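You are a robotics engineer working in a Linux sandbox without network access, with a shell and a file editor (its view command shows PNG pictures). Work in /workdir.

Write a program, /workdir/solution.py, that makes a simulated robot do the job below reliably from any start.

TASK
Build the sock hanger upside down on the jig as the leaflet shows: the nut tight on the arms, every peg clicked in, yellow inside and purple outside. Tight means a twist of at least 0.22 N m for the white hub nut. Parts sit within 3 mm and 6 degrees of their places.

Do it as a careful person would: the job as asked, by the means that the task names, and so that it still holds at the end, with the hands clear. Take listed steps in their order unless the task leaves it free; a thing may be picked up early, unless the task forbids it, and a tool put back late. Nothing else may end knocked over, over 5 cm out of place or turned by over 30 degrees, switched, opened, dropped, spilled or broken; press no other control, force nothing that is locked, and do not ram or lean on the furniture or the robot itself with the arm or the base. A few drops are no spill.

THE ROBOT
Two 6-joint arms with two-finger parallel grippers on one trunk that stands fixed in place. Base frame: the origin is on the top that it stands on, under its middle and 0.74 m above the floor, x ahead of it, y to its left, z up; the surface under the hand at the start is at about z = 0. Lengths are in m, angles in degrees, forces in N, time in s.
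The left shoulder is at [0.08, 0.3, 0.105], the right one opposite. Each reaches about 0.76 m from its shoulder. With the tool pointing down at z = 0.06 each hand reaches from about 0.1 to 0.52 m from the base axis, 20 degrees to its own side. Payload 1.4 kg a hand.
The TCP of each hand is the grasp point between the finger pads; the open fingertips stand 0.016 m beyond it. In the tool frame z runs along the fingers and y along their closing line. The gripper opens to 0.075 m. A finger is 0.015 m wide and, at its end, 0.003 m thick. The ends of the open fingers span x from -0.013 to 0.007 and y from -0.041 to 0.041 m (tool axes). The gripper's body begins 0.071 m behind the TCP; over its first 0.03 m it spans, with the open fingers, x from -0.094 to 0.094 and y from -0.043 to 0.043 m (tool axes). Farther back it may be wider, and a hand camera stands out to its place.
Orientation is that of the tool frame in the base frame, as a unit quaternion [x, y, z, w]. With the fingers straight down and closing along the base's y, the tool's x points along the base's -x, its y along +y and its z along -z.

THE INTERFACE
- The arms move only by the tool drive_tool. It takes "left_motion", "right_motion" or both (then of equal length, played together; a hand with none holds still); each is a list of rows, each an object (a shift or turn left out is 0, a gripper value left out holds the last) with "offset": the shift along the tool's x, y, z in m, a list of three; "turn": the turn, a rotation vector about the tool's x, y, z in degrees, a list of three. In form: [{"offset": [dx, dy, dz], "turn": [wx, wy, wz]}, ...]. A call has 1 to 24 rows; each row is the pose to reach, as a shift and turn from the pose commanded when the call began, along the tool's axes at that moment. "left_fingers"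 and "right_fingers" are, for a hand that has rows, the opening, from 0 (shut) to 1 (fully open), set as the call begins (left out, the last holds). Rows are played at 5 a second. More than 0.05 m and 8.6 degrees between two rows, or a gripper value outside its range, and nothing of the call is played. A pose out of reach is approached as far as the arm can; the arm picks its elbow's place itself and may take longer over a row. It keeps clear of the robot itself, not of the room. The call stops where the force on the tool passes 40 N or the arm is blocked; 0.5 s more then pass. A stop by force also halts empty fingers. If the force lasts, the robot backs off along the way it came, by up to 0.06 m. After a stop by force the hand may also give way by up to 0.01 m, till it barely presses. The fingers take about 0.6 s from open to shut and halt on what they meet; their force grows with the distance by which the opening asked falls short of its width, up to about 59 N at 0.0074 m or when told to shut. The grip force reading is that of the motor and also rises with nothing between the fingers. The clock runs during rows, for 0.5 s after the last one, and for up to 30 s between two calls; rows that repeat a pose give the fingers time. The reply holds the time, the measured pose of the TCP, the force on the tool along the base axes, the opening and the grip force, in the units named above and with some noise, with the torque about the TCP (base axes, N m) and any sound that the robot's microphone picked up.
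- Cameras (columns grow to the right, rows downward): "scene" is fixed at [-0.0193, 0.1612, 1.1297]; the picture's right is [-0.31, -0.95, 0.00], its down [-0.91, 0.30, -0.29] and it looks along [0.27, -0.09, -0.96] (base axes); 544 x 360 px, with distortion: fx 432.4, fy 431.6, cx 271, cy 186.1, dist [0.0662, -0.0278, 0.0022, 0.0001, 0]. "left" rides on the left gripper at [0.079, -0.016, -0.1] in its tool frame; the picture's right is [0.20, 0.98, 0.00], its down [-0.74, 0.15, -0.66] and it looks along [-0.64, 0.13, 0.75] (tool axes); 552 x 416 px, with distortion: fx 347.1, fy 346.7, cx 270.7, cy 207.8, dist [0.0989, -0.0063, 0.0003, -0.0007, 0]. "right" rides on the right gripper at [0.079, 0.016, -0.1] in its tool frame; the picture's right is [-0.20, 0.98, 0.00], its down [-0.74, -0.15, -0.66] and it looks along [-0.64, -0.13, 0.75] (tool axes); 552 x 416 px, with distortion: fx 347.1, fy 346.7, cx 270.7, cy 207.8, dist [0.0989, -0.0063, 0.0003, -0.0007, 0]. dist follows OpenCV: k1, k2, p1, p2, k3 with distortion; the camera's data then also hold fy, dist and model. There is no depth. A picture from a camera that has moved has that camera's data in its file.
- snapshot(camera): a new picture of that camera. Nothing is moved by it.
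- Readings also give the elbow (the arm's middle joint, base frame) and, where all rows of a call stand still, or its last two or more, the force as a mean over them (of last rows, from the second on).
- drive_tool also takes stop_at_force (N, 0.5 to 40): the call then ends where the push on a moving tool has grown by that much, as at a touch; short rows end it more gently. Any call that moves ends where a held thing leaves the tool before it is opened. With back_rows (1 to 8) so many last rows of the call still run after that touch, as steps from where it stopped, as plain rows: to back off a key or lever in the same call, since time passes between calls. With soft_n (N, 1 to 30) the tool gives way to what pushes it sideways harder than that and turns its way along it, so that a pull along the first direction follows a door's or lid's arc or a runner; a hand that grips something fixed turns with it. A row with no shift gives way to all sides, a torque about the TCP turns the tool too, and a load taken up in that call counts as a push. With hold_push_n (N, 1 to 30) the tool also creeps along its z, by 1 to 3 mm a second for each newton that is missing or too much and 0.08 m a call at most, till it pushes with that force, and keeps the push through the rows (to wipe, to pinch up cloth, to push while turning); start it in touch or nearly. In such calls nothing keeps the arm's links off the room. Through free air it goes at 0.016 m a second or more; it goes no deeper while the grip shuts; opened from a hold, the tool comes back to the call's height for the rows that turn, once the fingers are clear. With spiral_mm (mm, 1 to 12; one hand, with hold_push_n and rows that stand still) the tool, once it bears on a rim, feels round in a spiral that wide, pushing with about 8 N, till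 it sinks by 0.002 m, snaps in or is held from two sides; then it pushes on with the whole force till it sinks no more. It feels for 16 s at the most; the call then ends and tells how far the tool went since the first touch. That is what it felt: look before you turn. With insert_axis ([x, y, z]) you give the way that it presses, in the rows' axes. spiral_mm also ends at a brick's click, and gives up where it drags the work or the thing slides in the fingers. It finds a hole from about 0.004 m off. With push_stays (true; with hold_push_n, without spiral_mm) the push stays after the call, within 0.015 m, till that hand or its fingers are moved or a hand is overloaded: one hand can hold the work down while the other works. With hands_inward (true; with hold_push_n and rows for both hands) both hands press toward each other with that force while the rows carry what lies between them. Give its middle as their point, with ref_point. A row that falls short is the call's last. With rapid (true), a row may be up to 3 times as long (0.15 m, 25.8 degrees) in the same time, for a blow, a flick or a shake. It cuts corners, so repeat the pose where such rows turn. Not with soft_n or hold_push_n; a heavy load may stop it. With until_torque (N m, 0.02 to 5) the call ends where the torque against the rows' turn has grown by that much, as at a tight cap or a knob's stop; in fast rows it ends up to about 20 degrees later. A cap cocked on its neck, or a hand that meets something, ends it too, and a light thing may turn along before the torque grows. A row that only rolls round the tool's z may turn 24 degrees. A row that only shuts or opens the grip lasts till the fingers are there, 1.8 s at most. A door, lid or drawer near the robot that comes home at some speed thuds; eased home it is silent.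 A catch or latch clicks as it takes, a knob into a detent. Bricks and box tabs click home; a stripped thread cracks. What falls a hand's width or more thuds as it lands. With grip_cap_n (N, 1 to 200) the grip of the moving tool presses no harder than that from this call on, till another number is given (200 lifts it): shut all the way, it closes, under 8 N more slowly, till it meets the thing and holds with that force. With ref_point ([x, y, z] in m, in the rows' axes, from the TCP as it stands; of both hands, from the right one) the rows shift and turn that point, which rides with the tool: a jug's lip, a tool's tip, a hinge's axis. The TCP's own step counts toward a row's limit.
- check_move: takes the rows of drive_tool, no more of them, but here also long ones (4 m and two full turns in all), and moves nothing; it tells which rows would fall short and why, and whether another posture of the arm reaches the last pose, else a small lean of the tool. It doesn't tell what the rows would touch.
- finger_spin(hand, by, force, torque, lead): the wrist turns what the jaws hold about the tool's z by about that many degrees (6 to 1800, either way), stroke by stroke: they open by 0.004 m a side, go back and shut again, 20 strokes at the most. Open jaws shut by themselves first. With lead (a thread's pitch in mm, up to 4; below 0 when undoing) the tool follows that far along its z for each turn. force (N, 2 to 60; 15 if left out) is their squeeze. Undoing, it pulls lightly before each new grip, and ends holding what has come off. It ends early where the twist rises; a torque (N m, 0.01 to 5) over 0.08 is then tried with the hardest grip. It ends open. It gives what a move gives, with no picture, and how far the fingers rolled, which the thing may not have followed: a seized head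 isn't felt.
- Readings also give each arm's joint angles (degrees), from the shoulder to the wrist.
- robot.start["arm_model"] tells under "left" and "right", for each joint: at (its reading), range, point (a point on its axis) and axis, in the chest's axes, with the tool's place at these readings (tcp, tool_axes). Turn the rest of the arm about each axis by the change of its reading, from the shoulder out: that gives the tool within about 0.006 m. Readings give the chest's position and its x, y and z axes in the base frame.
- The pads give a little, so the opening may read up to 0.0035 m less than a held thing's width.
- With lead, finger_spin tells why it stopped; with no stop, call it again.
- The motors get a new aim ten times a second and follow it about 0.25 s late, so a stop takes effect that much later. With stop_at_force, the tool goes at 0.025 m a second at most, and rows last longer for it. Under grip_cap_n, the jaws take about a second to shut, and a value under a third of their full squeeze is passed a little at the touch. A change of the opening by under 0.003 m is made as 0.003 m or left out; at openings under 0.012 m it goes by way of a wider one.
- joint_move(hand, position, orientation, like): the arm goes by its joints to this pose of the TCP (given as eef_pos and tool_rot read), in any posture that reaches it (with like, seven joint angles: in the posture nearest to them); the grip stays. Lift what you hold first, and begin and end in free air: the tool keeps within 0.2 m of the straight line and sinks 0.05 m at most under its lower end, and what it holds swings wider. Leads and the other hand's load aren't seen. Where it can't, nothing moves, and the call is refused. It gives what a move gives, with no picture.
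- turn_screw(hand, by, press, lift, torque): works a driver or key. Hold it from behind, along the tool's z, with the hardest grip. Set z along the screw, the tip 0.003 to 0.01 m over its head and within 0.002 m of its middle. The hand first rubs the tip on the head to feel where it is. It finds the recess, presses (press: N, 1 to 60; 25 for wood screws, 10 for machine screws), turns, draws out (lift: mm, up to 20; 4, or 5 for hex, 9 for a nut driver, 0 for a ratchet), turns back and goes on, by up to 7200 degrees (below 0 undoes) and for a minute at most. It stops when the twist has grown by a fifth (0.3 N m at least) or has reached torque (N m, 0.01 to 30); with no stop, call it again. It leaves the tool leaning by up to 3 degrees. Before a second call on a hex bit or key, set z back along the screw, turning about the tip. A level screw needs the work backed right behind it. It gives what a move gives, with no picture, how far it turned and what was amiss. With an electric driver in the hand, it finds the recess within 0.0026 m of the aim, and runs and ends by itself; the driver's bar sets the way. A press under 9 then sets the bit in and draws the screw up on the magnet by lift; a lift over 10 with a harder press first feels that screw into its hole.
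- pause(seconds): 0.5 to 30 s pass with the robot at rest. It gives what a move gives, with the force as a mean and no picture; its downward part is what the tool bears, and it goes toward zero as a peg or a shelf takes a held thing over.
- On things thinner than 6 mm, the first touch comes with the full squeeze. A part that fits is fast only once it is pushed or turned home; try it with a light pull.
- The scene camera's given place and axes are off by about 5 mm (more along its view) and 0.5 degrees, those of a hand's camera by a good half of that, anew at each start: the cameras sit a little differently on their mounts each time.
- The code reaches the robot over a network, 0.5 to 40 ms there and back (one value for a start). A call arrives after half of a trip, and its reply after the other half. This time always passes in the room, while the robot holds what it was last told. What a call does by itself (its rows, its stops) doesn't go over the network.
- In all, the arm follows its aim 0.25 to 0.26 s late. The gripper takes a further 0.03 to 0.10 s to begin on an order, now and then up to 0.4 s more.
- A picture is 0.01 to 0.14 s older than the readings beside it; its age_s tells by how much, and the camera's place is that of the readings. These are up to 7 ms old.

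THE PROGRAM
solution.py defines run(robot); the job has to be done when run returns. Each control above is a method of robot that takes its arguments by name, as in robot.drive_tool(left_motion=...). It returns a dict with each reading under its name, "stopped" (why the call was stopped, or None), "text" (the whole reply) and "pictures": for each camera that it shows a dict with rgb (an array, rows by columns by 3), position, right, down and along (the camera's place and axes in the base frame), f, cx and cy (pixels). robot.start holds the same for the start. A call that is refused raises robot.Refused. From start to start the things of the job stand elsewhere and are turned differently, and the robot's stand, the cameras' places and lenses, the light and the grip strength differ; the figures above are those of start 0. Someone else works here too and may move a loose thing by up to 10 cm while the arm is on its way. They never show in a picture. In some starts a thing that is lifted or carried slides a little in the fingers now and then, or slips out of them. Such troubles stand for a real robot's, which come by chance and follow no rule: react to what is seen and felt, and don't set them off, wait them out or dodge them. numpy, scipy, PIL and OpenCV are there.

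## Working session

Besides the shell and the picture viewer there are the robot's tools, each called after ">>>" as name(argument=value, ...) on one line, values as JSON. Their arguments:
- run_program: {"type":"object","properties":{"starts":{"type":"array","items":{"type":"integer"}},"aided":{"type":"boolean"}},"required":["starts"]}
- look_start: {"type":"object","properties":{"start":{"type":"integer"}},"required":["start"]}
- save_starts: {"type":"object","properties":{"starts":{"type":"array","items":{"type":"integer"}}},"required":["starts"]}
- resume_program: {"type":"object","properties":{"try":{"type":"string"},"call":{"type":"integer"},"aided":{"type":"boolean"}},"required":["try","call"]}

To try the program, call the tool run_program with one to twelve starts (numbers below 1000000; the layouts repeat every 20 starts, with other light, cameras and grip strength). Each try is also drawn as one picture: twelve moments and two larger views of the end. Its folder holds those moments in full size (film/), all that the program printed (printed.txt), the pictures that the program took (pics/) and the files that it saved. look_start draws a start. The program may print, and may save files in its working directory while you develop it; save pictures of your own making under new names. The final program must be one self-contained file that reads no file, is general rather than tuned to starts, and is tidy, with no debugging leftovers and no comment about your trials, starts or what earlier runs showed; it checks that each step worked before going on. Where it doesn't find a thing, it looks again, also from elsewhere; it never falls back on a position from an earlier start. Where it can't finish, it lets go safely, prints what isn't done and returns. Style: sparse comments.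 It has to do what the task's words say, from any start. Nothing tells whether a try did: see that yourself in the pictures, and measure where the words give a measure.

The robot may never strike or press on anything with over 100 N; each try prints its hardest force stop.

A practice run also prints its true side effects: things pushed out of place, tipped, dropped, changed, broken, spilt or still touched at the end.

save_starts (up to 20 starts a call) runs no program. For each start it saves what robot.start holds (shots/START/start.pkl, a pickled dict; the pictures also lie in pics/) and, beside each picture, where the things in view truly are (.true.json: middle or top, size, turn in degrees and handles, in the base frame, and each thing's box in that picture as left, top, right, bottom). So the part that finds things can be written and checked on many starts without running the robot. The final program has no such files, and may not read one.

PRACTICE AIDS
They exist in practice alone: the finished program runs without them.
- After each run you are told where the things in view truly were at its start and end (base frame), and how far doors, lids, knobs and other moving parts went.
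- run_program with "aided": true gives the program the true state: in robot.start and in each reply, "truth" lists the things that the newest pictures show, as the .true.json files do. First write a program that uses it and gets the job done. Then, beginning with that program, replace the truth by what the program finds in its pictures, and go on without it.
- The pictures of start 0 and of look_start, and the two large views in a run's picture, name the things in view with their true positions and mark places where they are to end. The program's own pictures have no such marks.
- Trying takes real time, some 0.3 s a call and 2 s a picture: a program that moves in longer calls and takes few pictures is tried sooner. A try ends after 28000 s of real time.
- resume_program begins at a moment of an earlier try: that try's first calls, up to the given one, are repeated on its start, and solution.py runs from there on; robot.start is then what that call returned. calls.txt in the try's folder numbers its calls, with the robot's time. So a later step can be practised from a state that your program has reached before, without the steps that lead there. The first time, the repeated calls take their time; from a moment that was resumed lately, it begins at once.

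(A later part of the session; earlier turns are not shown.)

```bash
cd /workdir && cat src/task.py
```

```text
# ----------------------------------------------------------------- the job

GRIP_PLAY = spread(0.6, 0.3, 0.6, 0.5, 2, 0.5)
SEAT_PLAY = {HUB: spread(0.4, 0.4, 0.1, 0.2, 0.2, 1), ARM: spread(0.4, 0.4, 0.1, 0.4, 0.2, 1.5),
             NUT: spread(0.3, 0.3, 3, 1, 1, 1), PEG: spread(0.3, 0.3, 0.2, 1, 1, 3)}
RELEASE_PLAY = spread(0.7, 0.7, 1.2, 0.4, 1.5, 2)
SWING = spread(0.1, 0.1, 0, 0, 0, 1.2)
ENTERED = {HUB: 0.004, ARM: 0.0028, NUT: 0.007, PEG: 0.0025}
MOUTH = 0.003, 0.0086  # how high a peg stands that is in its hole but not clicked in
TAPS = [0 * UP] * 2 + [0.002 * direction(yaw) for yaw in (0, 180, 60, 240, 120, 300)]
DRAG_FORCE, CLICK_FORCES = 3, np.arange(3, 38, 1.5).reshape(-1, 3)
NUT_START, PITCH, NUT_GAPE = 0.027, 0.002, 0.046
TIGHT = 0.5  # N m as read, which includes up to 0.15 of joint friction
FULL_GRIP, LIGHT_GRIP = 200, 14
STRAIGHT, HUB_PLAY = 1.3, 1.4


class Builder:
    def __init__(self, robot):
        self.world = World(Belief())
        self.hands = left, right = [Hand(robot, self.world, side) for side in SIDE]
        left.other, right.other = right, left
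        self.lookout = Lookout(self.world, self.hands)
        self.look, self.sight = self.lookout.look, self.lookout.sight
        self.tight = False

    def approach(self, part, hand, grasp):
        """Bring the open fingers up to a part, and return the pose at which they are to shut."""
        planned = part.pose

        def tool(back):
            if not part.known or (np.array(gap(part.pose, planned)) > (0.008, 6)).any():
                raise Stale(f"the {part} lies otherwise than thought")
            return part.pose @ grasp.entry @ pose(None, (0, 0, -back))

        if not (part.parent or self.sight(part, [hand])):
            self.world.lose(part)
        hand.travel(tool(STANDOFF), grasp.opening)
        try:
            self.look(hand)
            hand.settle(tool(0.018), 0.0015)
            self.look(hand)
            return tool(0)
        except Setback:
            hand.back_off()
            raise

    def pick(self, part, hand, grasp):
        goal, rise = self.approach(part, hand, grasp), self.world.sunk(part) + HOVER
        width = grasp.opening
        try:
            hand.slide(goal, 0.005)
            hand.settle(goal, 0.002)
            if gap(hand.pose, goal)[0] > 0.005:
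                raise Setback(f"the fingers did not get round the {part}")
            with contextlib.suppress(Setback):
                hand.set_fingers(grasp.width + 0.004)
            before = hand.pose
            width = hand.set_fingers(0.0, rows=4, grip_cap_n=FULL_GRIP)
            note("gripped", part, width, grasp.width, gap(hand.pose, goal))  # DEV
            if not -0.004 < width - grasp.width < 0.002:
                raise Setback(f"the grip on the {part} failed")
        except Setback:
            hand.set_fingers(grasp.opening)
            part.unsettle(4)
            hand.back_off()
            if width < 0.002:
                self.world.lose(part)
            raise
        self.world.former_places.append(part.centre)
        part.hand_to(hand)
        slip = part.local @ grasp.tool
        slip = pose(rotation(rotvec(slip[:3, :3]) * (0, 1, 0)), slip[:3, 3] * (1, 0, 1))
        part.local = slip @ inv(grasp.tool)
        dragged = np.r_[(inv(before) @ hand.pose)[:3, 3], 0, 0, 0]
        part.loosen(GRIP_PLAY + np.outer(dragged, dragged) / 2, hand.pose)
        if grasp.entry is not grasp.tool:
            part.put(hand.pose @ inv(grasp.tool), SLIP + 4 * GRIP_PLAY, hand.pose, hand)
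        hand.load = part
        part.held_in = hand.picture() if part.kind is PEG and grasp.entry is grasp.tool else None
        hand.slide(shifted(hand.pose, UP * rise), 0.005)
        self.look(hand)

    def drag(self, part, hand, start, shift):
        """Press on a part with the shut fingertips and draw it along the table."""
        planned = part.pose
        hand.travel(shifted(start, 0.02 * UP), 0.0)
        self.look(hand)
        if not part.known or gap(part.pose, planned)[0] > 0.008:
            raise Stale(f"the {part} lies otherwise than thought")
        start = pose(start[:3, :3], apply(part.pose @ inv(planned), start[:3, 3]))
        hand.settle(shifted(start, 0.008 * UP), 0.0015)
        shares = np.r_[[0] * 5, np.arange(0, 1, 0.005 / np.linalg.norm(shift)), [1] * 5]
        forces = DRAG_FORCE * np.interp(range(len(shares)), np.r_[0, 4, -4, -1] % len(shares),
                                        (0, 1, 1, 0))
        try:
            hand.push([shifted(start, share * shift) for share in shares],
                      apply(hand.pose, (0, 0, 0.016)), forces)
        finally:
            part.lay(shifted(part.pose, (hand.pose - start)[:3, 3] * (1, 1, 0)), 10, 15)
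            self.world.lose(part)
            hand.slide(shifted(hand.pose, 0.02 * UP))
        self.look(hand)

    def hover(self, part, hand, seat):
        """Hold the part over its seat, high enough for the camera to see how it lies in the hand."""
        room = Room(hand)
        tools = [shifted(seat.pose, UP * (seat.depth + HOVER * k)) @ inv(part.local)
                 for k in range(1, 7)]
        hand.travel(min(tools, key=lambda T: (
            self.world.obscured(hand, T) + 3 * T[2, 3] + (room.pose_clearance(T) < 0.002))))
        self.watch(hand, seat)

    def insert(self, part, hand, seat):
        """Lower the part into its seat; where it lands on the rim, try again close by."""
        def tool(height):
            return shifted(seat.pose, aside + height * UP) @ inv(part.local)

        def miss():
            return part.pose[:3, 3] - seat.pose[:3, 3]

        clicks, presses, last = part.kind is PEG and seat.final, [6, 8, 8], np.inf
        hand.sounds = ""
        for aside in TAPS @ about(UP, heading(hand.pose[:3, 0])).T:
            hand.slide(tool(seat.depth + 0.005), 0.005)
            self.watch(hand, seat)
            hand.settle(tool(seat.depth + 0.004), 0.0006 if seat.depth else 0.002)
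            for aim in np.arange(miss()[2] - 0.015, -0.015, -0.015).clip(0):
                hand.slide(tool(aim), 0.003)
                if miss()[2] > aim + 0.005:
                    break
            if not seat.depth:
                return True
            hand.push(tool(max(miss()[2] - 0.005, 0)), part.pose[:3, 3],
                      [2.5] * (len(SHAKE) - 2) + [1, 1], shake=True)
            self.watch(hand, seat)
            note("down", aside * 1000, miss() * 1000)  # DEV
            height = miss()[2]
            on_rim = height > seat.depth or abs(height - last) < 0.0004
            if clicks and MOUTH[0] < height < MOUTH[1] and math.hypot(*miss()[:2]) < 0.004:
                self.click(hand, shifted(tool(0), (miss() - aside) * (1, 1, 0)), presses.pop(0))
                on_rim = True
            if "snap" in hand.sounds if clicks else height < ENTERED[part.kind]:
                return True
            if part.kind is PEG and on_rim and 0.001 < abs(seat.depth - miss()[2]) < 0.009:
                self.world.touch(part, seat.holder, seat.depth - miss()[2])
            if not presses or height < -0.003:
                break
            last = miss()[2]
            hand.slide(shifted(hand.pose, UP * max(seat.depth + 0.004 - last, 0.003)), 0.005)
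        return False

    def watch(self, hand, seat):
        """Look at a seat, bearing in mind that a mounted arm swings at a touch."""
        if seat.holder.kind is ARM:
            seat.holder.loosen(SWING)
        return self.look(hand)

    def click(self, hand, T, stages):
        """Press the held peg ever harder until it snaps in."""
        peg = hand.load
        with contextlib.suppress(Setback):
            for forces in CLICK_FORCES[:stages]:
                hand.push(T, peg.pose[:3, 3], forces)
                if "snap" in hand.sounds or hand.reply[f"{hand.side}_ft_force"][2] > 32:
                    break
            top = forces[-1]
            hand.push(T, peg.pose[:3, 3], [top + 1, *np.linspace(top + 2, 1, 7), 1])
        note("click", forces[-1], hand.sounds.count("snap"))  # DEV

    def set_down(self, part, hand, seat):
        grip = part.local
        self.hover(part, hand, seat)
        if (np.array(gap(part.local, grip)) > (0.004, 4)).any():
            raise Stale(f"the {part} has slid in the fingers")
        try:
            if not self.insert(part, hand, seat):
                raise Setback(f"the {part} does not go in")
        except Setback:
            if hand.load:
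                part.loosen(SLIP / 4, hand.pose)
                rise = seat.depth + HOVER + seat.pose[2, 3] - part.pose[2, 3]
                hand.slide(shifted(hand.pose, UP * max(rise, 0.005)), 0.005)
            seat.holder.unsettle(1.0)
            hand.doubt(0.03)
            raise
        hand.load = None
        part.hand_to(seat.holder)
        if seat.depth:
            part.loosen(RELEASE_PLAY)
        else:
            part.lay(seat.pose, 4, 5)
        if part.kind is PEG and seat.depth:
            self.seat(part, seat)
        hand.set_fingers(hand.posture.opening + LET_GO)
        hand.back_off()
        if not seat.steady:
            self.world.lose(part)
        view = self.watch(hand, seat)
        if seat.depth and part.kind is not PEG:
            self.confirm(part, seat, view)

    def seat(self, part, seat):
        part.put(seat.pose, SEAT_PLAY[part.kind], parent=seat.holder)
        part.seat = seat if seat.final else None

    def confirm(self, part, seat, view=None):
        """Count a part as mounted once it is seen to sit in its seat."""
        if not (view and part.seen_in is view or part.known and self.sight(part)):
            self.world.lose(part)
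            raise Setback(f"the {part} is not in its place")
        shift, turn = gap(part.pose, seat.pose)[0], angle(part.pose[:3, 0], seat.pose[:3, 0])
        note("seated", part, (part.pose - seat.pose)[:3, 3] * 1000, turn)  # DEV
        if shift > ENTERED[part.kind] + 0.001 or turn > (2.5 if part.kind is ARM else 6):
            raise Setback(f"the {part} sits askew")
        self.seat(part, seat)

    def install(self, part, seats, shunned, failures):
        """Bring a part to one of the seats, putting it down on the way as often as needed."""
        move = None
        for _ in range(14):
            self.lookout.search([part], 8)
            if not part.known:
                raise Setback(f"the {part} was not found")
            planner, last = Planner(self.hands, part, shunned), move
            stops = last.stops if last else []
            weary = planner.held and not last and failures in (2, 4, 6)
            move = (weary and planner.rest_at(planner.rests()) or planner.roll_over()
                    or planner.best(seats, stops) or planner.held and planner.unload(stops))
            if not move:
                self.make_reachable(part, planner, failures)
                continue
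            note("move", part, move)  # DEV
            if planner.held and last and last.seat.final and not move.seat.final:
                shunned.append((last.hand, last.grasp))
            try:
                if planner.held:
                    self.set_down(part, move.hand, move.seat)
                else:
                    self.pick(part, move.hand, move.grasp)
            except Stale as stale:
                note("stale", stale)  # DEV
            except Setback:
                shunned.append((move.hand, move.grasp))
                raise
            if part.seat:
                return
        raise Setback(f"the {part} does not stay as it is put")

    def make_reachable(self, part, planner, failures):
        """Drag a part that can't be gripped; before it comes to that, see how it really lies."""
        drag = failures > 1 and not part.parent and planner.drag(0.05 * (failures < 4))
        note("drag", drag and drag[2:])  # DEV
        if drag:
            with contextlib.suppress(Stale):
                self.drag(part, drag.hand, drag.start, drag.shift)
            return
        part.clearest = 0.0
        if not (planner.held or self.sight(part)):
            self.world.lose(part)
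        raise Setback(f"the {part} can't be reached")

    def fill(self, parts, places):
        """Fill each place, a list of equally good seats, with one of the parts."""
        world = self.world
        shunned, failures = {part: [] for part in parts}, dict.fromkeys(parts, 0)
        while free := [part for part in parts if not part.seat]:
            empty = [place for place in places if not any(
                part.seat and gap(part.pose, place[0].pose)[0] < 0.01 for part in parts)]
            part, ready = free[0], [hand.load for hand in self.hands if hand.load]
            try:
                if not ready:
                    self.lookout.search(free, 3 if any(part.known for part in free) else 12)
                    rank = {part: failures[part] // 2 - (world.support(part.centre) > 0.05)
                            for part in free if part.known}
                    ready = [part for part in rank if rank[part] == min(rank.values())]
                if not ready:
                    raise Setback(f"the {part} was not found")
                part, seats = next_pair(self.hands, ready, empty)
                self.install(part, seats, shunned[part], failures[part])
            except Setback as setback:
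                note("setback", setback)  # DEV
                failures[part] += 1
                if failures[part] > 8:
                    raise

    def recheck(self, parts):
        """Look at the mounted parts once more; those that have left their seats count as loose."""
        for part in parts:
            seat, part.seat = part.seat, None
            part.loosen(RELEASE_PLAY)
            with contextlib.suppress(Setback):
                self.confirm(part, seat)
        return all(part.seat for part in parts)

    def nut_height(self):
        return (inv(self.world.hub.pose) @ self.world.nut.pose)[2, 3]

    def about_stud(self, T, deg):
        """The pose T after it has been screwed down with the nut by so many degrees."""
        hub = self.world.hub.pose
        return shifted(spun(T, hub[:3, 2], -deg, hub[:3, 3]), -UP * PITCH * deg / 360)

    def swing(self, hand, start, first, last, push=0.0, **options):
        turns = np.linspace(first, last, int(abs(last - first) / 7) + 2)[1:]
        hand.push([self.about_stud(start, deg) for deg in turns], self.world.nut.centre,
                  [push] * len(turns), **options)

    def stroke_plan(self):
        """The hand, its grip on the nut and the sweep of the longest turning stroke."""
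        world, options = self.world, []
        turns = np.arange(0, 720, 10)
        drop = self.nut_height() - ARM_HEIGHT / 1000
        for hand, lean in itertools.product(self.hands, range(-40, 41, 10)):
            room = Room(hand, [world.nut, world.hub])
            grasp = next(pinches((0, 0, 0), direction(90), -UP, [lean], 34.4, floor=8))
            grips = [flat(0, 0, 0, -deg) @ grasp.tool for deg in turns[:36]]
            fine = [all(hand.solve(U)[1] > 4 for U in (T, T @ flat(0, 0, -STANDOFF, 0)))
                    and room.pose_clearance(shifted(T, -drop * UP), NUT_GAPE) > 0.002
                    for T in world.nut.pose @ grips] * 2
            for k, grip in enumerate(grips):
                sweep = min(10 * (fine[k:] + [False]).index(False) - 10, 165)
                options.append((sweep - 1.5 * abs(lean), hand, grip, sweep))
        _, hand, grip, sweep = max(options, key=lambda option: (option[3] > 20, option[0]))
        if sweep <= 20:
            raise Setback("the nut can't be reached for turning")
        return hand, grip, sweep

    def stroke(self, hand, start, sweep, firm):
        """Turn the nut until it resists; a firm stroke goes in small steps, up to the full torque."""
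        hand.set_fingers(0.0, rows=4, grip_cap_n=FULL_GRIP if firm else LIGHT_GRIP)
        if not firm:
            with contextlib.suppress(Setback):
                self.swing(hand, start, 0, sweep, 1.0, until_torque=0.12)
                return False
            return True
        deg, torques = 0, [0.0]
        while deg < sweep and min(torques[-2:]) < TIGHT and torques[-1] < 1.4 * TIGHT:
            deg += np.interp(torques[-1], (0.2, TIGHT), (3, 1))
            hand.push(self.about_stud(start, deg), self.world.nut.centre, [1, 1])
            torques.append(hand.reply[f"{hand.side}_moment"][2])
        note("torques", np.array(torques))  # DEV
        hand.push(self.about_stud(start, deg - torques[-1] * 6), self.world.nut.centre, [1, 1])
        return torques[-1] >= TIGHT

    def screw(self):
        """Run the nut down onto the arms and tighten it."""
        nut, firm = self.world.nut, False
        hand, grip, sweep = self.stroke_plan()
        hand.travel(nut.pose @ grip @ flat(0, 0, -STANDOFF, 0), NUT_GAPE)
        self.look(hand)
        for _ in range(8 + 3200 // sweep):
            start = nut.pose @ grip
            hand.slide(start, 0.005)
            hand.settle(start, 0.001)
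            try:
                resisted = self.stroke(hand, start, sweep, firm)
            finally:
                hand.set_fingers(NUT_GAPE)
            self.swing(hand, start, wrap(heading(start[:3, 1]) - heading(hand.pose[:3, 1])), 0)
            hand.resync()
            nut.loosen(spread(0.1, 0.1, 1.5, 0.3, 0.3, 0))
            self.look(hand)
            note("stroke", sweep, firm, resisted, self.nut_height())  # DEV
            if firm and resisted:
                break
            firm = resisted
        else:
            raise Setback("the nut does not come tight")
        hand.back_off()
        note("tight", self.nut_height())  # DEV
        if self.nut_height() > ARM_HEIGHT / 1000 + 0.002:
            raise Setback("the nut binds above the arms")
        self.tight = True

    def skew(self, part):
        """How many degrees the hub stands off its slot, or an arm off its line."""
        return wrap(heading(part.local[:3, 0]), 60)

    def gauge(self, arm):
        self.world.hub.loosen(SEAT_PLAY[HUB] / 10)
        arm.loosen(SWING)
        self.sight(arm)
        note("swung", self.skew(arm), self.skew(self.world.hub))  # DEV

    def steer(self, peg, hub_skew, arm_skew):
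        """Take an outer peg and swing it until the hub and its arm stand at these angles."""
        hub, arm = self.world.hub, peg.parent
        move = Planner(self.hands, peg).plan([Seat(peg, np.eye(4), 0.0, True)])
        if move is None:
            raise Setback("an outer peg can't be reached")
        hand, grasp = move.hand, move.grasp
        aim = self.approach(peg, hand, grasp)
        goal = spun(aim, UP, arm_skew - self.skew(arm), arm.pose[:3, 3])
        goal = spun(goal, UP, hub_skew - self.skew(hub), hub.pose[:3, 3])
        way = arm.pose[:3, 1] * np.sign(arm.pose[:3, 1] @ (goal - aim)[:3, 3])
        try:
            hand.slide(aim, 0.005)
            hand.settle(aim, 0.001)
            hand.set_fingers(0.0, rows=4, grip_cap_n=LIGHT_GRIP)
            for _ in range(8):
                left = way @ (goal - hand.pose)[:3, 3]
                if left < 0.0002:
                    break
                aim = pose(goal[:3, :3], aim[:3, 3] + way * np.clip(left, 0.001, 0.0025))
                hand.trace([aim])
            hand.slide(hand.pose)
        finally:
            hub.loosen(SEAT_PLAY[HUB])
            hand.set_fingers(grasp.opening)
            hand.back_off()

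    def align(self):
        """Swing each arm into line, and last of all the hub to the middle of its slot's play."""
        outer = self.world.pegs[6:]
        for peg in outer:
            for attempt in range(4):
                self.gauge(peg.parent)
                skew = self.skew(peg.parent)
                if abs(skew) < STRAIGHT + 0.2 * attempt:
                    break
                with contextlib.suppress(Setback):
                    self.steer(peg, -np.sign(skew) * HUB_PLAY, -0.2 * attempt * skew)
        for peg in outer[:3]:
            self.gauge(peg.parent)
            if abs(self.skew(self.world.hub)) < HUB_PLAY / 2:
                break
            with contextlib.suppress(Setback):
                self.steer(peg, 0.0, self.skew(peg.parent))

    def mount(self, parts, places):
        for _ in range(3):
            self.fill(parts, places)
            if self.recheck(parts):
                return
        self.fill(parts, places)

    def build(self):
        world = self.world
        self.lookout.survey()
        self.lookout.calibrate()
        # Tightening turns the hub to the end of its play, so it is set down halfway there.
        self.fill([world.hub], [[Seat(world.jig, flat(0, 0, JIG_TOP / 1000, yaw - 0.7), 0.058, True)
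                                 for yaw in (0, 180)]])
        if not world.nut.seat:  # DEV
          self.mount(world.arms, [
            [Seat(world.hub, flat(*direction(yaw) * PIN_RADIUS / 1000, yaw), 0.009, True)]
            for yaw in range(0, 360, 60)])
        self.fill([world.nut], [[Seat(world.hub, flat(0, 0, NUT_START, yaw), 0.014, True)
                                 for yaw in range(0, 360, 15)]])
        note("mark")  # DEV
        for attempt in itertools.count(1):
            try:
                if not self.tight:
                    self.screw()
                break
            except Setback as setback:
                note("setback", setback)  # DEV
                if attempt > 2:
                    raise
        for part in (world.hub, *world.arms):
            part.loosen(SEAT_PLAY[part.kind])
        for colour, x in PEG_HOLES.items():
            self.fill([peg for peg in world.pegs if peg.colour == colour], [
                [Seat(arm, flat(x / 1000, 0, ARM_HEIGHT / 1000, yaw), STEM / 1000, True)
                 for yaw in (0, 180)] for arm in world.arms])
        note("mark")  # DEV
        self.align()

    def withdraw(self):
        """Put down whatever is held and take the hands away."""
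        for hand in self.hands * 3:
            with contextlib.suppress(Setback):
                if hand.load and (move := Planner(self.hands, hand.load).unload()):
                    self.set_down(hand.load, hand, move.seat)
                hand.park()

    def undone(self):
        missing = [str(part) for part in self.world.parts if not part.seat]
        steps = [f"{missing.count(name)} x {name} not mounted" for name in dict.fromkeys(missing)]
        return steps + ["nut not tight"] * (not self.tight)


def run(robot):
    builder = Builder(robot)
    DEV["builder"] = builder  # DEV
    try:
        builder.build()
    except Setback as setback:
        print(f"Stopped: {setback}.")
    builder.withdraw()
    undone = builder.undone()
    print("Not done: " + ", ".join(undone) if undone else "The sock hanger is built.")
```

```bash
cd /workdir && cat src/world.py
```

```text
# ------------------------------------------------------- what is known where

Posture = namedtuple("Posture", "joints slack opening")

CAMERA_MOUNT = {
    "left": pose(rotation(np.radians((-34.36, -27.97, 74.7))), (0.079, -0.016, -0.1)),
    "right": pose(rotation(np.radians((-29.4, -36.2, 96.85))), (0.079, 0.016, -0.1))}
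DRIFT = np.array([0.045, 0.03, 0.02, 0.035, 0.05, 0.03])
USUAL_JOINTS = np.array([0.0, 26.0, 75.0, 80.0, 90.0, 0.0])
SPOTS = np.mgrid[-0.05:0.8:0.015, -0.9:0.9:0.015, 0:1].reshape(3, -1).T
LAYERS = np.array([0.014, 0.066])
SLIP = spread(3, 0.1, 3, 0.3, 8, 0.3)
SLIPS = [pose(about((0, 1, 0), turn), (x, 0, z)) for turn in (0, 15, -15, 35, -35)
         for x in (0, 0.008, -0.008) for z in (0, 0.008)]


class Belief:
    """One Kalman filter over the arms' geometry and the poses of all things."""

    def __init__(self):
        self.nodes, self.cov = [], np.zeros((0, 0))

    def enrol(self, node, size):
        self.nodes.append(node)
        self.cov = np.pad(self.cov, (0, size))
        return slice(len(self.cov) - size, len(self.cov))

    def reset(self, node, cov):
        self.cov[node.slot] = self.cov[:, node.slot] = 0
        self.cov[node.slot, node.slot] = cov

    def relative(self, thing, camera):
        """Sensitivity and covariance of a thing's pose as a camera sees it."""
        H = adjoint(inv(thing.pose)) @ (thing.jacobian() - camera.jacobian())
        return H, H @ self.cov @ H.T + thing.kind.noise

    def update(self, H, cov, step, narrowed):
        gain = np.linalg.solve(cov, H @ self.cov).T
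        self.cov -= gain @ (cov - narrowed) @ gain.T
        self.cov = (self.cov + self.cov.T) / 2
        change = gain @ step
        for node in self.nodes:
            if node.known:
                node.correct(change[node.slot])


class Node:
    """An uncertain pose that rides on its parent's."""

    def __init__(self, belief, size=6):
        self.belief, self.slot = belief, belief.enrol(self, size)
        self.parent = self.local = None

    @property
    def known(self):
        return self.local is not None

    @property
    def pose(self):
        return self.parent.pose @ self.local if self.parent else self.local

    def put(self, T, cov, axes=None, parent=None):
        self.parent, self.local = parent, inv(parent.pose) @ T if parent else T
        self.belief.reset(self, 0)
        self.loosen(cov, axes)

    def hand_to(self, parent):
        """Let it ride on another parent from where it is."""
        T, cov = self.pose, self.belief.cov
        H = adjoint(inv(T)) @ (self.jacobian() - parent.jacobian())
        cov[self.slot] = H @ cov
        cov[:, self.slot] = cov @ H.T
        self.parent, self.local = parent, inv(parent.pose) @ T

    def loosen(self, cov, axes=None):
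        A = np.eye(6) if axes is None else adjoint(inv(self.pose) @ axes)
        self.belief.cov[self.slot, self.slot] += A @ cov @ A.T

    def jacobian(self):
        J = self.parent.jacobian() if self.parent else np.zeros((6, len(self.belief.cov)))
        J[:, self.slot] = self.own_jacobian()
        return J

    def own_jacobian(self):
        return adjoint(self.pose)

    def correct(self, change):
        self.local = nudged(self.local, change)


class Thing(Node):
    def __init__(self, belief, kind, colour):
        super().__init__(belief)
        self.kind, self.colour = kind, colour
        self.edge_colour = colour if kind.marks is kind.shape else None
        self.seen_in = self.held_in = self.seat = self.last_place = None
        self.share = self.clearest = 0.0

    def __str__(self):
        return f"{self.colour} peg" if self.kind is PEG else self.kind.name

    @property
    def centre(self):
        return apply(self.pose, self.kind.shape.centre)

    @property
    def top(self):
        return np.append(self.centre[:2], apply(self.pose, self.kind.shape.corners)[:, 2].max())

    @property
    def loose(self):
        return self.known and not self.seat and not isinstance(self.parent, Linkage)

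    def lay(self, T, shift, turn):
        """Take it to rest at T, give or take a shift (mm) and a turn on its support."""
        self.put(T, self.kind.play)
        self.loosen(spread(shift, shift, 0.1, 0.05, 0.05, turn), pose(None, self.centre))

    def relabel(self, twin):
        A, cov = adjoint(inv(twin)), self.belief.cov
        self.local = self.local @ twin
        cov[self.slot] = A @ cov[self.slot]
        cov[:, self.slot] = cov[:, self.slot] @ A.T

    def unsettle(self, shift):
        if isinstance(self.parent, Thing):
            return self.parent.unsettle(shift / 2)
        turn = math.degrees(shift / 1000 / self.kind.shape.radius)
        free = 1.0 if self.parent or self.kind is HUB else 0.1
        self.loosen(spread(shift, shift, free * shift, free * turn, free * turn, turn),
                    pose(None, self.centre))

    def forget(self):
        self.parent = self.local = self.seen_in = self.seat = None
        self.clearest = 0.0


class Linkage(Node):
    """An arm's true tool pose: each joint has an offset, a sag, a backlash and a drift."""

    def __init__(self, belief, side):
        super().__init__(belief, 24)
        self.side, self.foot = side, np.array([0.06, 0.3 * SIDE[side], 0.0])
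        self.parent, self.camera = Node(belief), Node(belief)
        self.parent.local = spun(flat(0.002, 0, 0, 0), (0, 1, 0), -0.9, self.foot + 0.064 * UP)
        self.camera.parent, self.camera.local = self, CAMERA_MOUNT[side]
        tool, points, axes = chain(side, USUAL_JOINTS)
        self.recentring = -twists(points - tool[:3, 3], axes)[:3] * (0, 0, 0, 1, 0.8, 0.8)
        self.errors = np.zeros((4, 6))
        self.errors[0, 1:3], self.errors[2, 0] = 0.25, 0.09
        self.errors[1] = 0, 0.05, 0, 0.5, 1.27, 0
        self.parts = [Thing(belief, kind, "black") for kind in (*FINGERS, RAIL)]
        self.posture = self.load = self.other = None
        self.doubt()

    def doubt(self, share=1.0):
        """Give up all, or a share, of the trust in what has been learned about the arm."""
        if share == 1:
            for node in (self, self.parent, self.camera):
                self.belief.reset(node, 0)
        offset, sag = (0.6, 0.5, 0.5, 2, 1.6, 2.7), (0, 0.02, 0.02, 0.12, 0.2, 0.2)
        deviations = share * np.r_[offset, sag, 0.04, [0.02] * 5, DRIFT]
        self.belief.cov[self.slot, self.slot] += np.diag(deviations ** 2)
        self.parent.loosen(share ** 2 * spread(4, 3, 2, 0.2, 0.4, 0), pose(None, self.foot))
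        self.camera.loosen(share ** 2 * spread(2.7, 2.7, 4, 0.2, 0.2, 0.2))

    def read(self, reply):
        q = np.delete(reply[f"{self.side}_joint angles"], 2)
        tool, points, axes = chain(self.side, q)
        J = twists(points - tool[:3, 3], axes)[:3] * 1000
        miss = (reply[f"{self.side}_eef_pos"] - tool[:3, 3]) * 1000
        q = q + J.T @ np.linalg.solve(J @ J.T + 4 * np.eye(3), miss)
        slack = self.slack_at(q) if self.posture else np.zeros(6)
        self.take(Posture(q, slack, reply[f"{self.side}_gripper_width"]))

    def slack_at(self, q):
        return np.clip(self.posture.slack - (q - self.posture.joints) / 0.17, -1, 1)

    def drift_kept(self, q):
        return np.exp(-abs(q - self.posture.joints) / 3)

    def bias_at(self, q):
        causes = np.ones(6), gravity_torques(self.side, q), self.slack_at(q), self.drift_kept(q)
        return (self.errors * causes).sum(0)

    def take(self, posture):
        if self.posture:
            kept = self.drift_kept(posture.joints)
            drift = np.arange(self.slot.stop - 6, self.slot.stop)
            self.errors[3] *= kept
            self.belief.cov[drift] *= kept[:, None]
            self.belief.cov[:, drift] *= kept
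            self.belief.cov[drift, drift] += (1 - kept ** 2) * DRIFT ** 2
        self.posture = posture
        self.causes = np.array([np.ones(6), gravity_torques(self.side, posture.joints),
                                posture.slack, np.ones(6)])
        for part, s in zip(self.parts, (0.5, -0.5, 0)):
            part.parent, part.local = self, pose(None, (0, s * posture.opening, 0))
        self.correct(np.zeros(24))

    def correct(self, change):
        self.errors += change.reshape(4, 6)
        self.bias = (self.errors * self.causes).sum(0)
        tool, *self.joint_axes = chain(self.side, self.posture.joints + self.bias)
        self.local = shifted(tool, self.recentring @ self.errors[0])

    def links(self, q):
        """The tool's pose, and the centres of spheres that cover the arm."""
        tool, (_, shoulder, elbow, nod, wrist, _), axes = chain(self.side, q + self.bias)
        crook = elbow + 0.06 * about(axes[2], -76.2) @ unit(nod - elbow)
        centres = [*np.linspace(shoulder, elbow, 6), *np.linspace(crook, nod, 4),
                   wrist - 0.062 * axes[4]]
        return self.base @ tool, apply(self.base, centres)

    @property
    def base(self):
        return self.parent.pose @ pose(None, self.recentring @ self.errors[0])

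    def own_jacobian(self):
        J = np.tile(twists(*self.joint_axes), 4) * self.causes.ravel()
        J[:3, :6] += self.recentring
        return adjoint(self.parent.pose) @ J


def screened(eye, pts, things):
    blocked = np.zeros(len(pts), bool)
    for thing in things:
        back = inv(thing.pose)
        blocked |= thing.kind.shape.blocks(apply(back, eye), apply(back, pts))
    return blocked


def replayed(views):
    """Each view in turn, with its arm's model set back to the posture it had then."""
    for view in views:
        now = view.hand.posture
        view.hand.take(view.posture)
        yield view
        view.hand.take(now)


class World:
    """Finds the things in the hand cameras' pictures and keeps track of them."""

    def __init__(self, belief):
        self.belief, self.rng = belief, np.random.default_rng(0)
        self.jig, self.block = Thing(belief, JIG, "slot"), Thing(belief, BLOCK, "slot")
        self.tray, self.leaflet = Thing(belief, TRAY, "pegs"), Thing(belief, LEAFLET, "white")
        self.hub, self.nut = Thing(belief, HUB, "white"), Thing(belief, NUT, "white")
        self.arms = [Thing(belief, ARM, "teal") for _ in range(6)]
        self.pegs = [Thing(belief, PEG, colour) for colour in PEG_HOLES for _ in range(6)]
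        self.parts = [self.hub, self.nut, *self.arms, *self.pegs]
        self.things = [self.jig, *self.arms, self.block, self.hub, self.nut, *self.pegs,
                       self.tray, self.leaflet]
        self.former_places = []
        self.traces = {t.colour: np.zeros((2, len(LAYERS), len(SPOTS))) for t in self.things}

    def present(self):
        return [thing for thing in self.things if thing.known]

    def axes(self):
        """The jig's place, with x across the slot and away from the robot."""
        axes = self.jig.pose @ flat(0, 0, 0, 90)
        return axes @ flat(0, 0, 0, 0 if axes[:2, 0] @ (axes[:2, 3] + (0.3, 0)) > 0 else 180)

    def support(self, pts):
        """Height of the top under each point."""
        height = np.zeros(np.shape(pts)[:-1])
        for stand in (self.jig, self.block, self.tray):
            top = stand.kind.shape.high
            if stand.known:
                over = (abs(apply(inv(stand.pose), pts)) < top)[..., :2].all(-1)
                height = np.maximum(height, top[2] * over)
        return height[()]

    def on_table(self, spots):
        """Whether spots lie on the stretch of table that the robot and the things mark out."""
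        back = inv(self.axes())
        marks = apply(back, [0 * UP, *self.former_places, *(t.centre for t in self.present())])
        x, y, _ = apply(back, spots).T
        return (x > marks[0, 0] + 0.02) & (abs(y - y.clip(*np.sort(marks[:, 1])[[0, -1]])) < 0.02)

    def sunk(self, part):
        """How far a part has to be lifted to come free of what it stands in."""
        upright = part.kind in (HUB, PEG) and part.pose[2, 2] > 0.9
        if part.parent is self.hub:
            return 0.009 if part.kind is ARM else 0.014
        return -part.kind.shape.low[2] if upright else 0.0

    def off_hole(self, spot):
        holes = apply(self.tray.pose, np.divide(TRAY_HOLES, 1000))
        return np.linalg.norm((holes - spot)[:, :2], axis=1).min()

    def free_holes(self):
        pegs = [apply(inv(self.tray.pose), peg.centre) for peg in self.pegs if peg.known]
        return [hole for hole in TRAY_HOLES
                if np.linalg.norm(1000 * np.array(pegs) - hole - 15 * UP, axis=1).min() > 35]

    def hidden(self, view, skip, pts):
        others = [other for other in view.hand.parts + self.present() if other is not skip]
        return screened(view.camera[:3, 3], pts, others)

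    def edges(self, view, thing, T):
        """The thing's edge samples that the view would show if it were at T."""
        shape, eye = thing.kind.shape, apply(inv(T), view.camera[:3, 3])
        index, contour, lands = shape.outline(eye)
        points, tangents = shape.points[index], shape.tangents[index]
        uv, ahead = view.project(apply(T, [points, points + tangents]))
        length = np.linalg.norm(ahead - uv, axis=1) * (points[:, 2] > thing.kind.fitted_above)
        use = np.flatnonzero(shape.rank[index] < length / (3 if thing.edge_colour else 5))
        use = use[~shape.blocks(eye, points[use])]
        total = max(len(use), 1)
        use = use[view.lookup(view.inside, uv[use])]
        use = use[~self.hidden(view, thing, apply(T, points[use]))]
        return Edges(points[use], tangents[use], lands[use], contour[use], shape.rim[index[use]],
                     len(use) / total)

    def refine(self, view, thing, prior, cov, start, reach):
        for width in ([reach, 3] if reach > 5 else [reach]):
            edges = self.edges(view, thing, start)
            if len(edges.points) < 20:
                return None, edges.share
            fit = view.fit(edges, thing.edge_colour, prior, cov, start, width)
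            start = fit.pose
        return fit, edges.share

    def patch(self, view, thing, centre, reach, mask=None):
        mask = view.colours[thing.colour] if mask is None else mask
        return Patch(view, mask, centre, thing.kind.marks.radius, reach,
                     functools.partial(self.hidden, view, thing))

    def track(self, view, thing, least_share=0.25):
        """Update a thing from a view: True if it is there, False if not, None if unclear."""
        T, kind = thing.pose, thing.kind
        probes = kind.shape.probes[::7]
        uv = view.project(apply(T, probes))
        shown = view.lookup(view.inside, uv)
        far = np.linalg.norm(thing.centre - view.camera[:3, 3]) > 0.3 + 5 * kind.shape.radius
        if far or shown.mean() < 0.6 * least_share:
            return None
        H, cov = self.belief.relative(thing, view.hand.camera)
        moves = [view.project(apply(nudged(T, d), probes[shown])) - uv[shown]
                 for d in np.linalg.cholesky(cov).T]
        doubt = min(2.5 * math.sqrt(np.square(moves).sum((0, 2)).mean()) + 1.5, 60)
< truncated lines 347-410 >
...n()

    def check_slip(self, view, part):
        """Start afresh on a held part's pose where another one explains the view better."""
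        T, tool = part.pose, view.hand.pose
        earlier, part.held_in = part.held_in, view
        if earlier and view.repeats(earlier, part):
            return
        note("changed", bool(earlier))  # DEV
        cov, A = self.belief.relative(part, view.hand.camera)[1], adjoint(inv(T) @ tool)
        stay, _ = self.refine(view, part, T, cov, T, 7)
        if stay is None or self.obscured(view.hand, tool) > 0.3:
            part.held_in = earlier
            return
        best = stay._replace(score=stay.score + 0.06)
        for slip, reach in itertools.product(SLIPS, (7, 20)):
            start = tool @ slip @ part.local
            fit, _ = self.refine(view, part, start, cov + A @ SLIP @ A.T, start, reach)
            if fit and fit.score > best.score and fit.count > 0.6 * stay.count:
                best = fit
            if reach > 7 and best.score > 1.1 * part.kind.score:
                break
        moved = (np.array(gap(best.pose, stay.pose)) > (0.001, 1.5)).any()
        if moved and best.score > 0.85 * part.kind.score:
            note("slip", stay.score, best.score, gap(best.pose, T))  # DEV
            part.local = inv(tool) @ best.pose
            part.loosen(SLIP / 4, tool)

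    def touch(self, part, holder, rise):
        """A held part was felt to be higher than thought: it lies nearer to the camera."""
        eye = apply(inv(part.pose), part.parent.camera.pose[:3, 3])
        doubt = np.r_[0.005 * unit(eye), 0, 0, 0]
        part.loosen(np.outer(doubt, doubt) + spread(0, 0, 0, 1, 1, 0))
        H, cov = self.belief.relative(part, holder)
        gain = cov[2] / (cov[2, 2] + 0.0002 ** 2)
        self.belief.update(H, cov, gain * rise, cov - np.outer(gain, cov[2]))
        note("touch", rise)  # DEV

    def obscured(self, hand, tool):
        """Share of a hand's load that other things would hide from its camera."""
        pts = apply(tool @ hand.load.local, hand.load.kind.shape.probes[::3])
        eye = (tool @ hand.camera.local)[:3, 3]
        others = [thing for thing in self.present() if thing is not hand.load]
        return np.average(screened(eye, pts, others), weights=np.square(pts - eye).sum(1) ** -2)

    def update(self, view):
        """Take in a new view: measure what is known, drop what has gone, find what is missing."""
        for part in self.parts:
            if part.parent is view.hand:
                self.check_slip(view, part)
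        self.observe(view)
        for part in self.parts:
            if part.known and part.seen_in is not view and part.loose:
                cover = self.cover(view, part)
                if cover is not None and cover < 0.25:
                    note("gone", part, cover)  # DEV
                    self.lose(part)
        self.discover(view, [*self.parts, self.block])
        if self.hub.loose and self.sunk(self.hub) and not self.block.known:
            self.locate_block([view])

    def discover(self, view, things):
        """Try the missing ones of these things on the blobs that nothing known explains."""
        for colour in dict.fromkeys(thing.colour for thing in things if not thing.known):
            alike = [t for t in self.present() if t.edge_colour == colour]
            coloured = view.colours[colour] * view.inside
            mask = coloured * ~view.silhouette(alike, 3)
            solid = cv2.morphologyEx(np.uint8(mask > 0.5), cv2.MORPH_OPEN, np.ones((3, 3)))
            count, labels = cv2.connectedComponents(cv2.dilate(solid, np.ones((5, 5))))
            areas = np.bincount(labels[solid > 0], minlength=count)
            hints = np.zeros(mask.shape)
            for label in [k for k in np.argsort(-areas)[:12] if areas[k] > 30]:
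                blob = (labels == label) * mask
                missing = {t.kind: t for t in things if t.colour == colour and not t.known}
                guesses = [(*match, thing) for thing in missing.values()
                           for match in self._guess(view, thing, blob, coloured - mask)]
                if missing and not self._explain(view, guesses, blob.sum()):
                    hints[labels == label] = view.on_wood(labels == label) if guesses else -1
            spots = self.spots().reshape(-1, 3)
            uv = view.project(spots)
            shown = view.lookup(view.inside & ~view.gripper, uv)
            shown[shown] = ~self.hidden(view, None, spots[shown])
            weight = shown * (0.06 / np.square(spots - view.camera[:3, 3]).sum(1)).clip(0, 1)
            self.traces[colour] += np.reshape([weight * view.lookup(hints, uv), weight],
                                              self.traces[colour].shape)

    def spots(self):
        return SPOTS + UP * (self.support(SPOTS) + LAYERS[:, None])[..., None]

    def lose(self, part):
        if part.known:
            part.last_place = part.centre
            part.forget()
            near = np.linalg.norm((SPOTS - part.last_place)[:, :2], axis=1) < 0.3
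            self.traces[part.colour][..., near] = 0

    def likely_spot(self, part):
        """Where to look for a part: at unexplained colour, else where nobody has looked yet."""
        origin = self.jig.centre if part.last_place is None else part.last_place
        reach = 0.35 if part.last_place is None else 0.1
        prior = 0.12 / (1 + np.square((SPOTS - origin)[:, :2] / reach).sum(1))
        layers = 2 if part is self.hub else 1
        hits, looks = self.traces[part.colour][:, :layers]
        chance, spots = (hits + prior) / (looks + 0.4), self.spots()[:layers]
        chance[1:] -= 0.3 + 10 * self.support(SPOTS)
        for thing in self.present():
            if thing.colour == part.colour and thing in self.parts:
                chance *= thing.kind.shape.distance(apply(inv(thing.pose), spots[0])) > 0.02
        chance *= ramp(STAND.distance(spots[0]), 0.005, 0.03) * ramp(SPOTS[:, 0], -0.1, 0.1)
        chance *= np.hypot(SPOTS[:, 0] - 0.06, abs(SPOTS[:, 1]) - 0.3) < 0.78
        chance *= abs(apply(inv(self.axes()), SPOTS)[:, 0] + 0.05) < 0.41
        if self.leaflet.known:
            x, y, _ = apply(inv(self.leaflet.pose), SPOTS).T
            chance *= (x < -0.01) | (abs(y) > 0.23)
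        spot = spots.reshape(-1, 3)[chance.argmax()]
        near = np.exp(-np.square((spots - spot) / 0.06).sum(2))
        looks += near * (0.5 + 0.5 * looks)
        return spot

    def _explain(self, view, guesses, area):
        guesses = [g for g in guesses if g[0] > 0.25 * area and g[2] > 0.75 and g[3] > 0.7]
        guesses.sort(key=lambda guess: -guess[0])
        best = None
        for gain, T, _, _, thing in guesses[:6 + len(guesses) // 10]:
            thing.lay(T, 5, 5)
            cov = self.belief.relative(thing, view.hand.camera)[1]
            fit, _ = self.refine(view, thing, T, cov, T, 8 if thing.edge_colour else 20)
            thing.forget()
            merit = fit.score / thing.kind.score + gain / area if fit else 0
            if fit and (best is None or merit > best[0]):
                best = merit, thing, T, fit.pose
        if best is None:
            return False
        _, thing, T, fitted = best
        centre, goal = (apply(U, thing.kind.marks.centre) for U in (T, fitted))
        axis = 2 if math.hypot(*T[:2, 2]) > 0.5 else 0
        T = spun(T, UP, heading(fitted[:3, axis]) - heading(T[:3, axis]), centre)
        if thing.kind is HUB:
            T = T @ flat(0, 0, 0, heading(T[:3, :3].T @ fitted[:3, 0]))
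        thing.lay(shifted(T, view.ground(view.project(goal), centre[2]) - centre), 2, 2)
        self.identify(view, thing)
        thing.lay(thing.pose, 30, 6)
        least_share = 0.3 if thing is self.jig else 0.55
        if not self._unlikely(view, thing) and self.track(view, thing, least_share):
            note("found", view, thing)  # DEV
            return True
        thing.forget()
        return False

    def _unlikely(self, view, thing):
        if thing.kind is PEG and self.sunk(thing) and self.off_hole(thing.centre) > 0.005:
            return True
        reach = 0.04 if thing.kind is ARM else 0.008
        return any(other is not thing and other.kind is thing.kind and other.seen_in is not view
                   and np.linalg.norm(other.centre - thing.centre) < reach
                   for other in self.present())

    def _guess(self, view, thing, blob, claimed):
        uv, area = np.argwhere(blob > 0.5).mean(0)[::-1], blob.sum()
        kind, floor = thing.kind, 0.0
        if thing in self.parts:
            floor = next(top for top in (JIG_TOP / 1000, TRAY_TOP / 1000, 0.0)
                         if not top or self.support(view.ground(uv, top + 0.01)) == top)
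        patches = {}
        for rest in kind.rests:
            standing = kind in (HUB, PEG) and rest[2, 2] > 0.9
            holder = max(floor, BLOCK_TOP / 1000) if kind is HUB else TRAY_TOP / 1000
            rest = shifted(rest, UP * (holder if standing else floor))
            height = round(apply(rest, kind.marks.centre)[2], 3)
            spot = view.ground(uv, height)
            size = area / (kind.marks.radius * view.pixels_per_metre(spot)) ** 2
            if not (0.02 < size < 4 and np.linalg.norm(spot - view.hand.foot) < 0.85):
                continue
            if standing and kind is PEG and self.off_hole(spot) > 0.012:
                continue
            if height not in patches:
                reach = 0.45 * kind.marks.radius * view.pixels_per_metre(spot)
                patches[height] = self.patch(view, thing, spot, reach, blob + claimed / 2)
            round_one = kind is NUT and abs(rest[2, 2]) > 0.9
            step = 360 if round_one else 15 if thing.colour == "white" else 6
            for yaw in range(0, kind.period, step):
                yield patches[height].match(kind.marks, flat(*spot[:2], 0, yaw) @ rest)

    def locate_tray(self, views):
        """Search for the tray's pattern of pegs, and tell the colour in each hole."""
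        cell = 0.005
        grid = np.moveaxis(np.mgrid[-0.1:0.8:cell, -0.8:0.8:cell, 0.045:0.061:0.015], 0, -1)
        yellow = purple = looks = 0.0
        for view in replayed(views):
            uv = view.project(grid)
            weight = view.lookup(view.inside & ~view.gripper, uv)
            weight = weight / np.square(grid - view.camera[:3, 3]).sum(-1)
            yellow += (view.lookup(view.colours["yellow"], uv) * weight).sum(-1)
            purple += (view.lookup(view.colours["purple"], uv) * weight).sum(-1)
            looks += weight.sum(-1)
        shade = cv2.GaussianBlur((yellow - purple) / (looks + 10), (0, 0), 1)
        best = (0.15, None, None)
        for yaw in range(0, 180, 2):
            holes = np.round(apply(flat(0, 0, 0, yaw), TRAY_HOLES)[:, :2] / 1000 / cell).astype(int)
            score = np.mean([np.roll(abs(shade), -hole, (0, 1)) for hole in holes], axis=0)
            at = np.unravel_index(score.argmax(), score.shape)
            if score[at] > best[0]:
                best = score[at], flat(*grid[at][0, :2], 0, yaw), (holes + at) % shade.shape
        note("tray", best[0])  # DEV
        if best[1] is not None:
            self.tray.lay(best[1], 5, 2)
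            for peg, k in zip(self.pegs, np.argsort(-shade[tuple(best[2].T)])):
                self.stand_in_tray(peg, k)

    def stand_in_tray(self, peg, k):
        hole = self.tray.pose @ pose(None, np.divide(TRAY_HOLES[k], 1000))
        peg.put(hole, spread(0.3, 0.3, 0.1, 0.7, 0.7, 3), parent=self.tray)

    def locate_leaflet(self, views):
        """Search behind the jig for the sheet, which is cooler in tone than all around it."""
        def border(x0, x1, y0, y1, out):
            loop = oblong(x0 - out, x1 + out, y0 - out, y1 + out, 0)
            return np.concatenate(np.linspace(loop, np.roll(loop, -1, 0), 7)[1:-1])

        pairs = [np.concatenate([border(*LEAFLET_SHEET, out), border(*LEAFLET_SQUARE, -out)])
                 for out in (-6, 9)]
        axes = self.axes()
        poses = np.array([axes @ flat(x, y, 0, yaw) for x in np.arange(0.13, 0.31, 0.008)
                          for y in np.arange(-0.24, 0.245, 0.01) for yaw in range(-15, 16, 3)])
        pts = apply_each(poses, apply(LEAFLET_FACE, pairs)[:, None] / 1000)
        score = np.zeros(len(poses))
        for view in replayed(views):
            if view.lookup(view.inside, view.project(pts[0, ::50])).mean() > 0.2:
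                uv = view.project(pts)
                usable = view.inside & ~view.gripper & ~view.silhouette([self.jig], 2)
                paper, beside = view.lookup(view.warmth, uv)
                contrast = np.clip(beside - paper, -0.15, 0.15) * (paper < 0.1)
                score += (contrast * view.lookup(usable, uv).all(0)).sum(1)
        note("leaflet", score.max(), np.percentile(score, 99))  # DEV
        if score.max() > 2:
            self.leaflet.lay(poses[score.argmax()], 5, 1.5)

    def locate_block(self, views):
        """Search for the block under a standing hub, which hides its slot."""
        best = (BLOCK.score, None)
        for view in replayed(views):
            if not self.track(view, self.hub, 0.7):
                continue
            for yaw, (x, y) in itertools.product((0, 60, 120), [(0, 0)] + [
                    (x, y) for x in np.linspace(-0.045, 0.045, 7) for y in (-0.037, 0.037)]):
                T = flat(*self.hub.pose[:2, 3], 0, heading(self.hub.pose[:3, 0]) + yaw)
                T = T @ flat(x, y, 0, 0)
                fit, share = self.refine(view, self.block, T, spread(6, 6, 0.5, 0.2, 0.2, 4), T, 12)
                if fit and share > 0.3 and fit.score > best[0]:
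                    best = fit.score, flat(*fit.pose[:2, 3], 0, heading(fit.pose[:3, 0]))
        if best[1] is not None:
            self.block.lay(best[1], 2, 2)
            self.hub.clearest = 0.0

    def digest(self, views, wanted):
        """Calibrate the arms afresh from a set of views, and map the table."""
        for hand in {view.hand for view in views}:
            hand.doubt()
        for thing in self.present():
            if thing in wanted:
                thing.forget()
                self.traces[thing.colour] *= 0
            elif not thing.parent:
                thing.lay(thing.pose, 4, 1.5)
        for view in replayed(views):
            if view.posture.opening > 0.03:
                for finger in view.hand.parts[:2]:
                    self.track(view, finger)
            self.observe(view)
            self.discover(view, wanted)

    def survey(self, views):
        self.digest(views, [*self.arms, self.jig, self.block])
        self.locate_tray(views)
        if self.jig.known:
            self.locate_leaflet(views)
        self.digest(views, [*self.arms, self.hub, self.nut])
        if self.hub.known and self.hub.pose[2, 2] > 0.9 and not self.block.known:
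            self.locate_block(views)
        self.digest(views, [])
```

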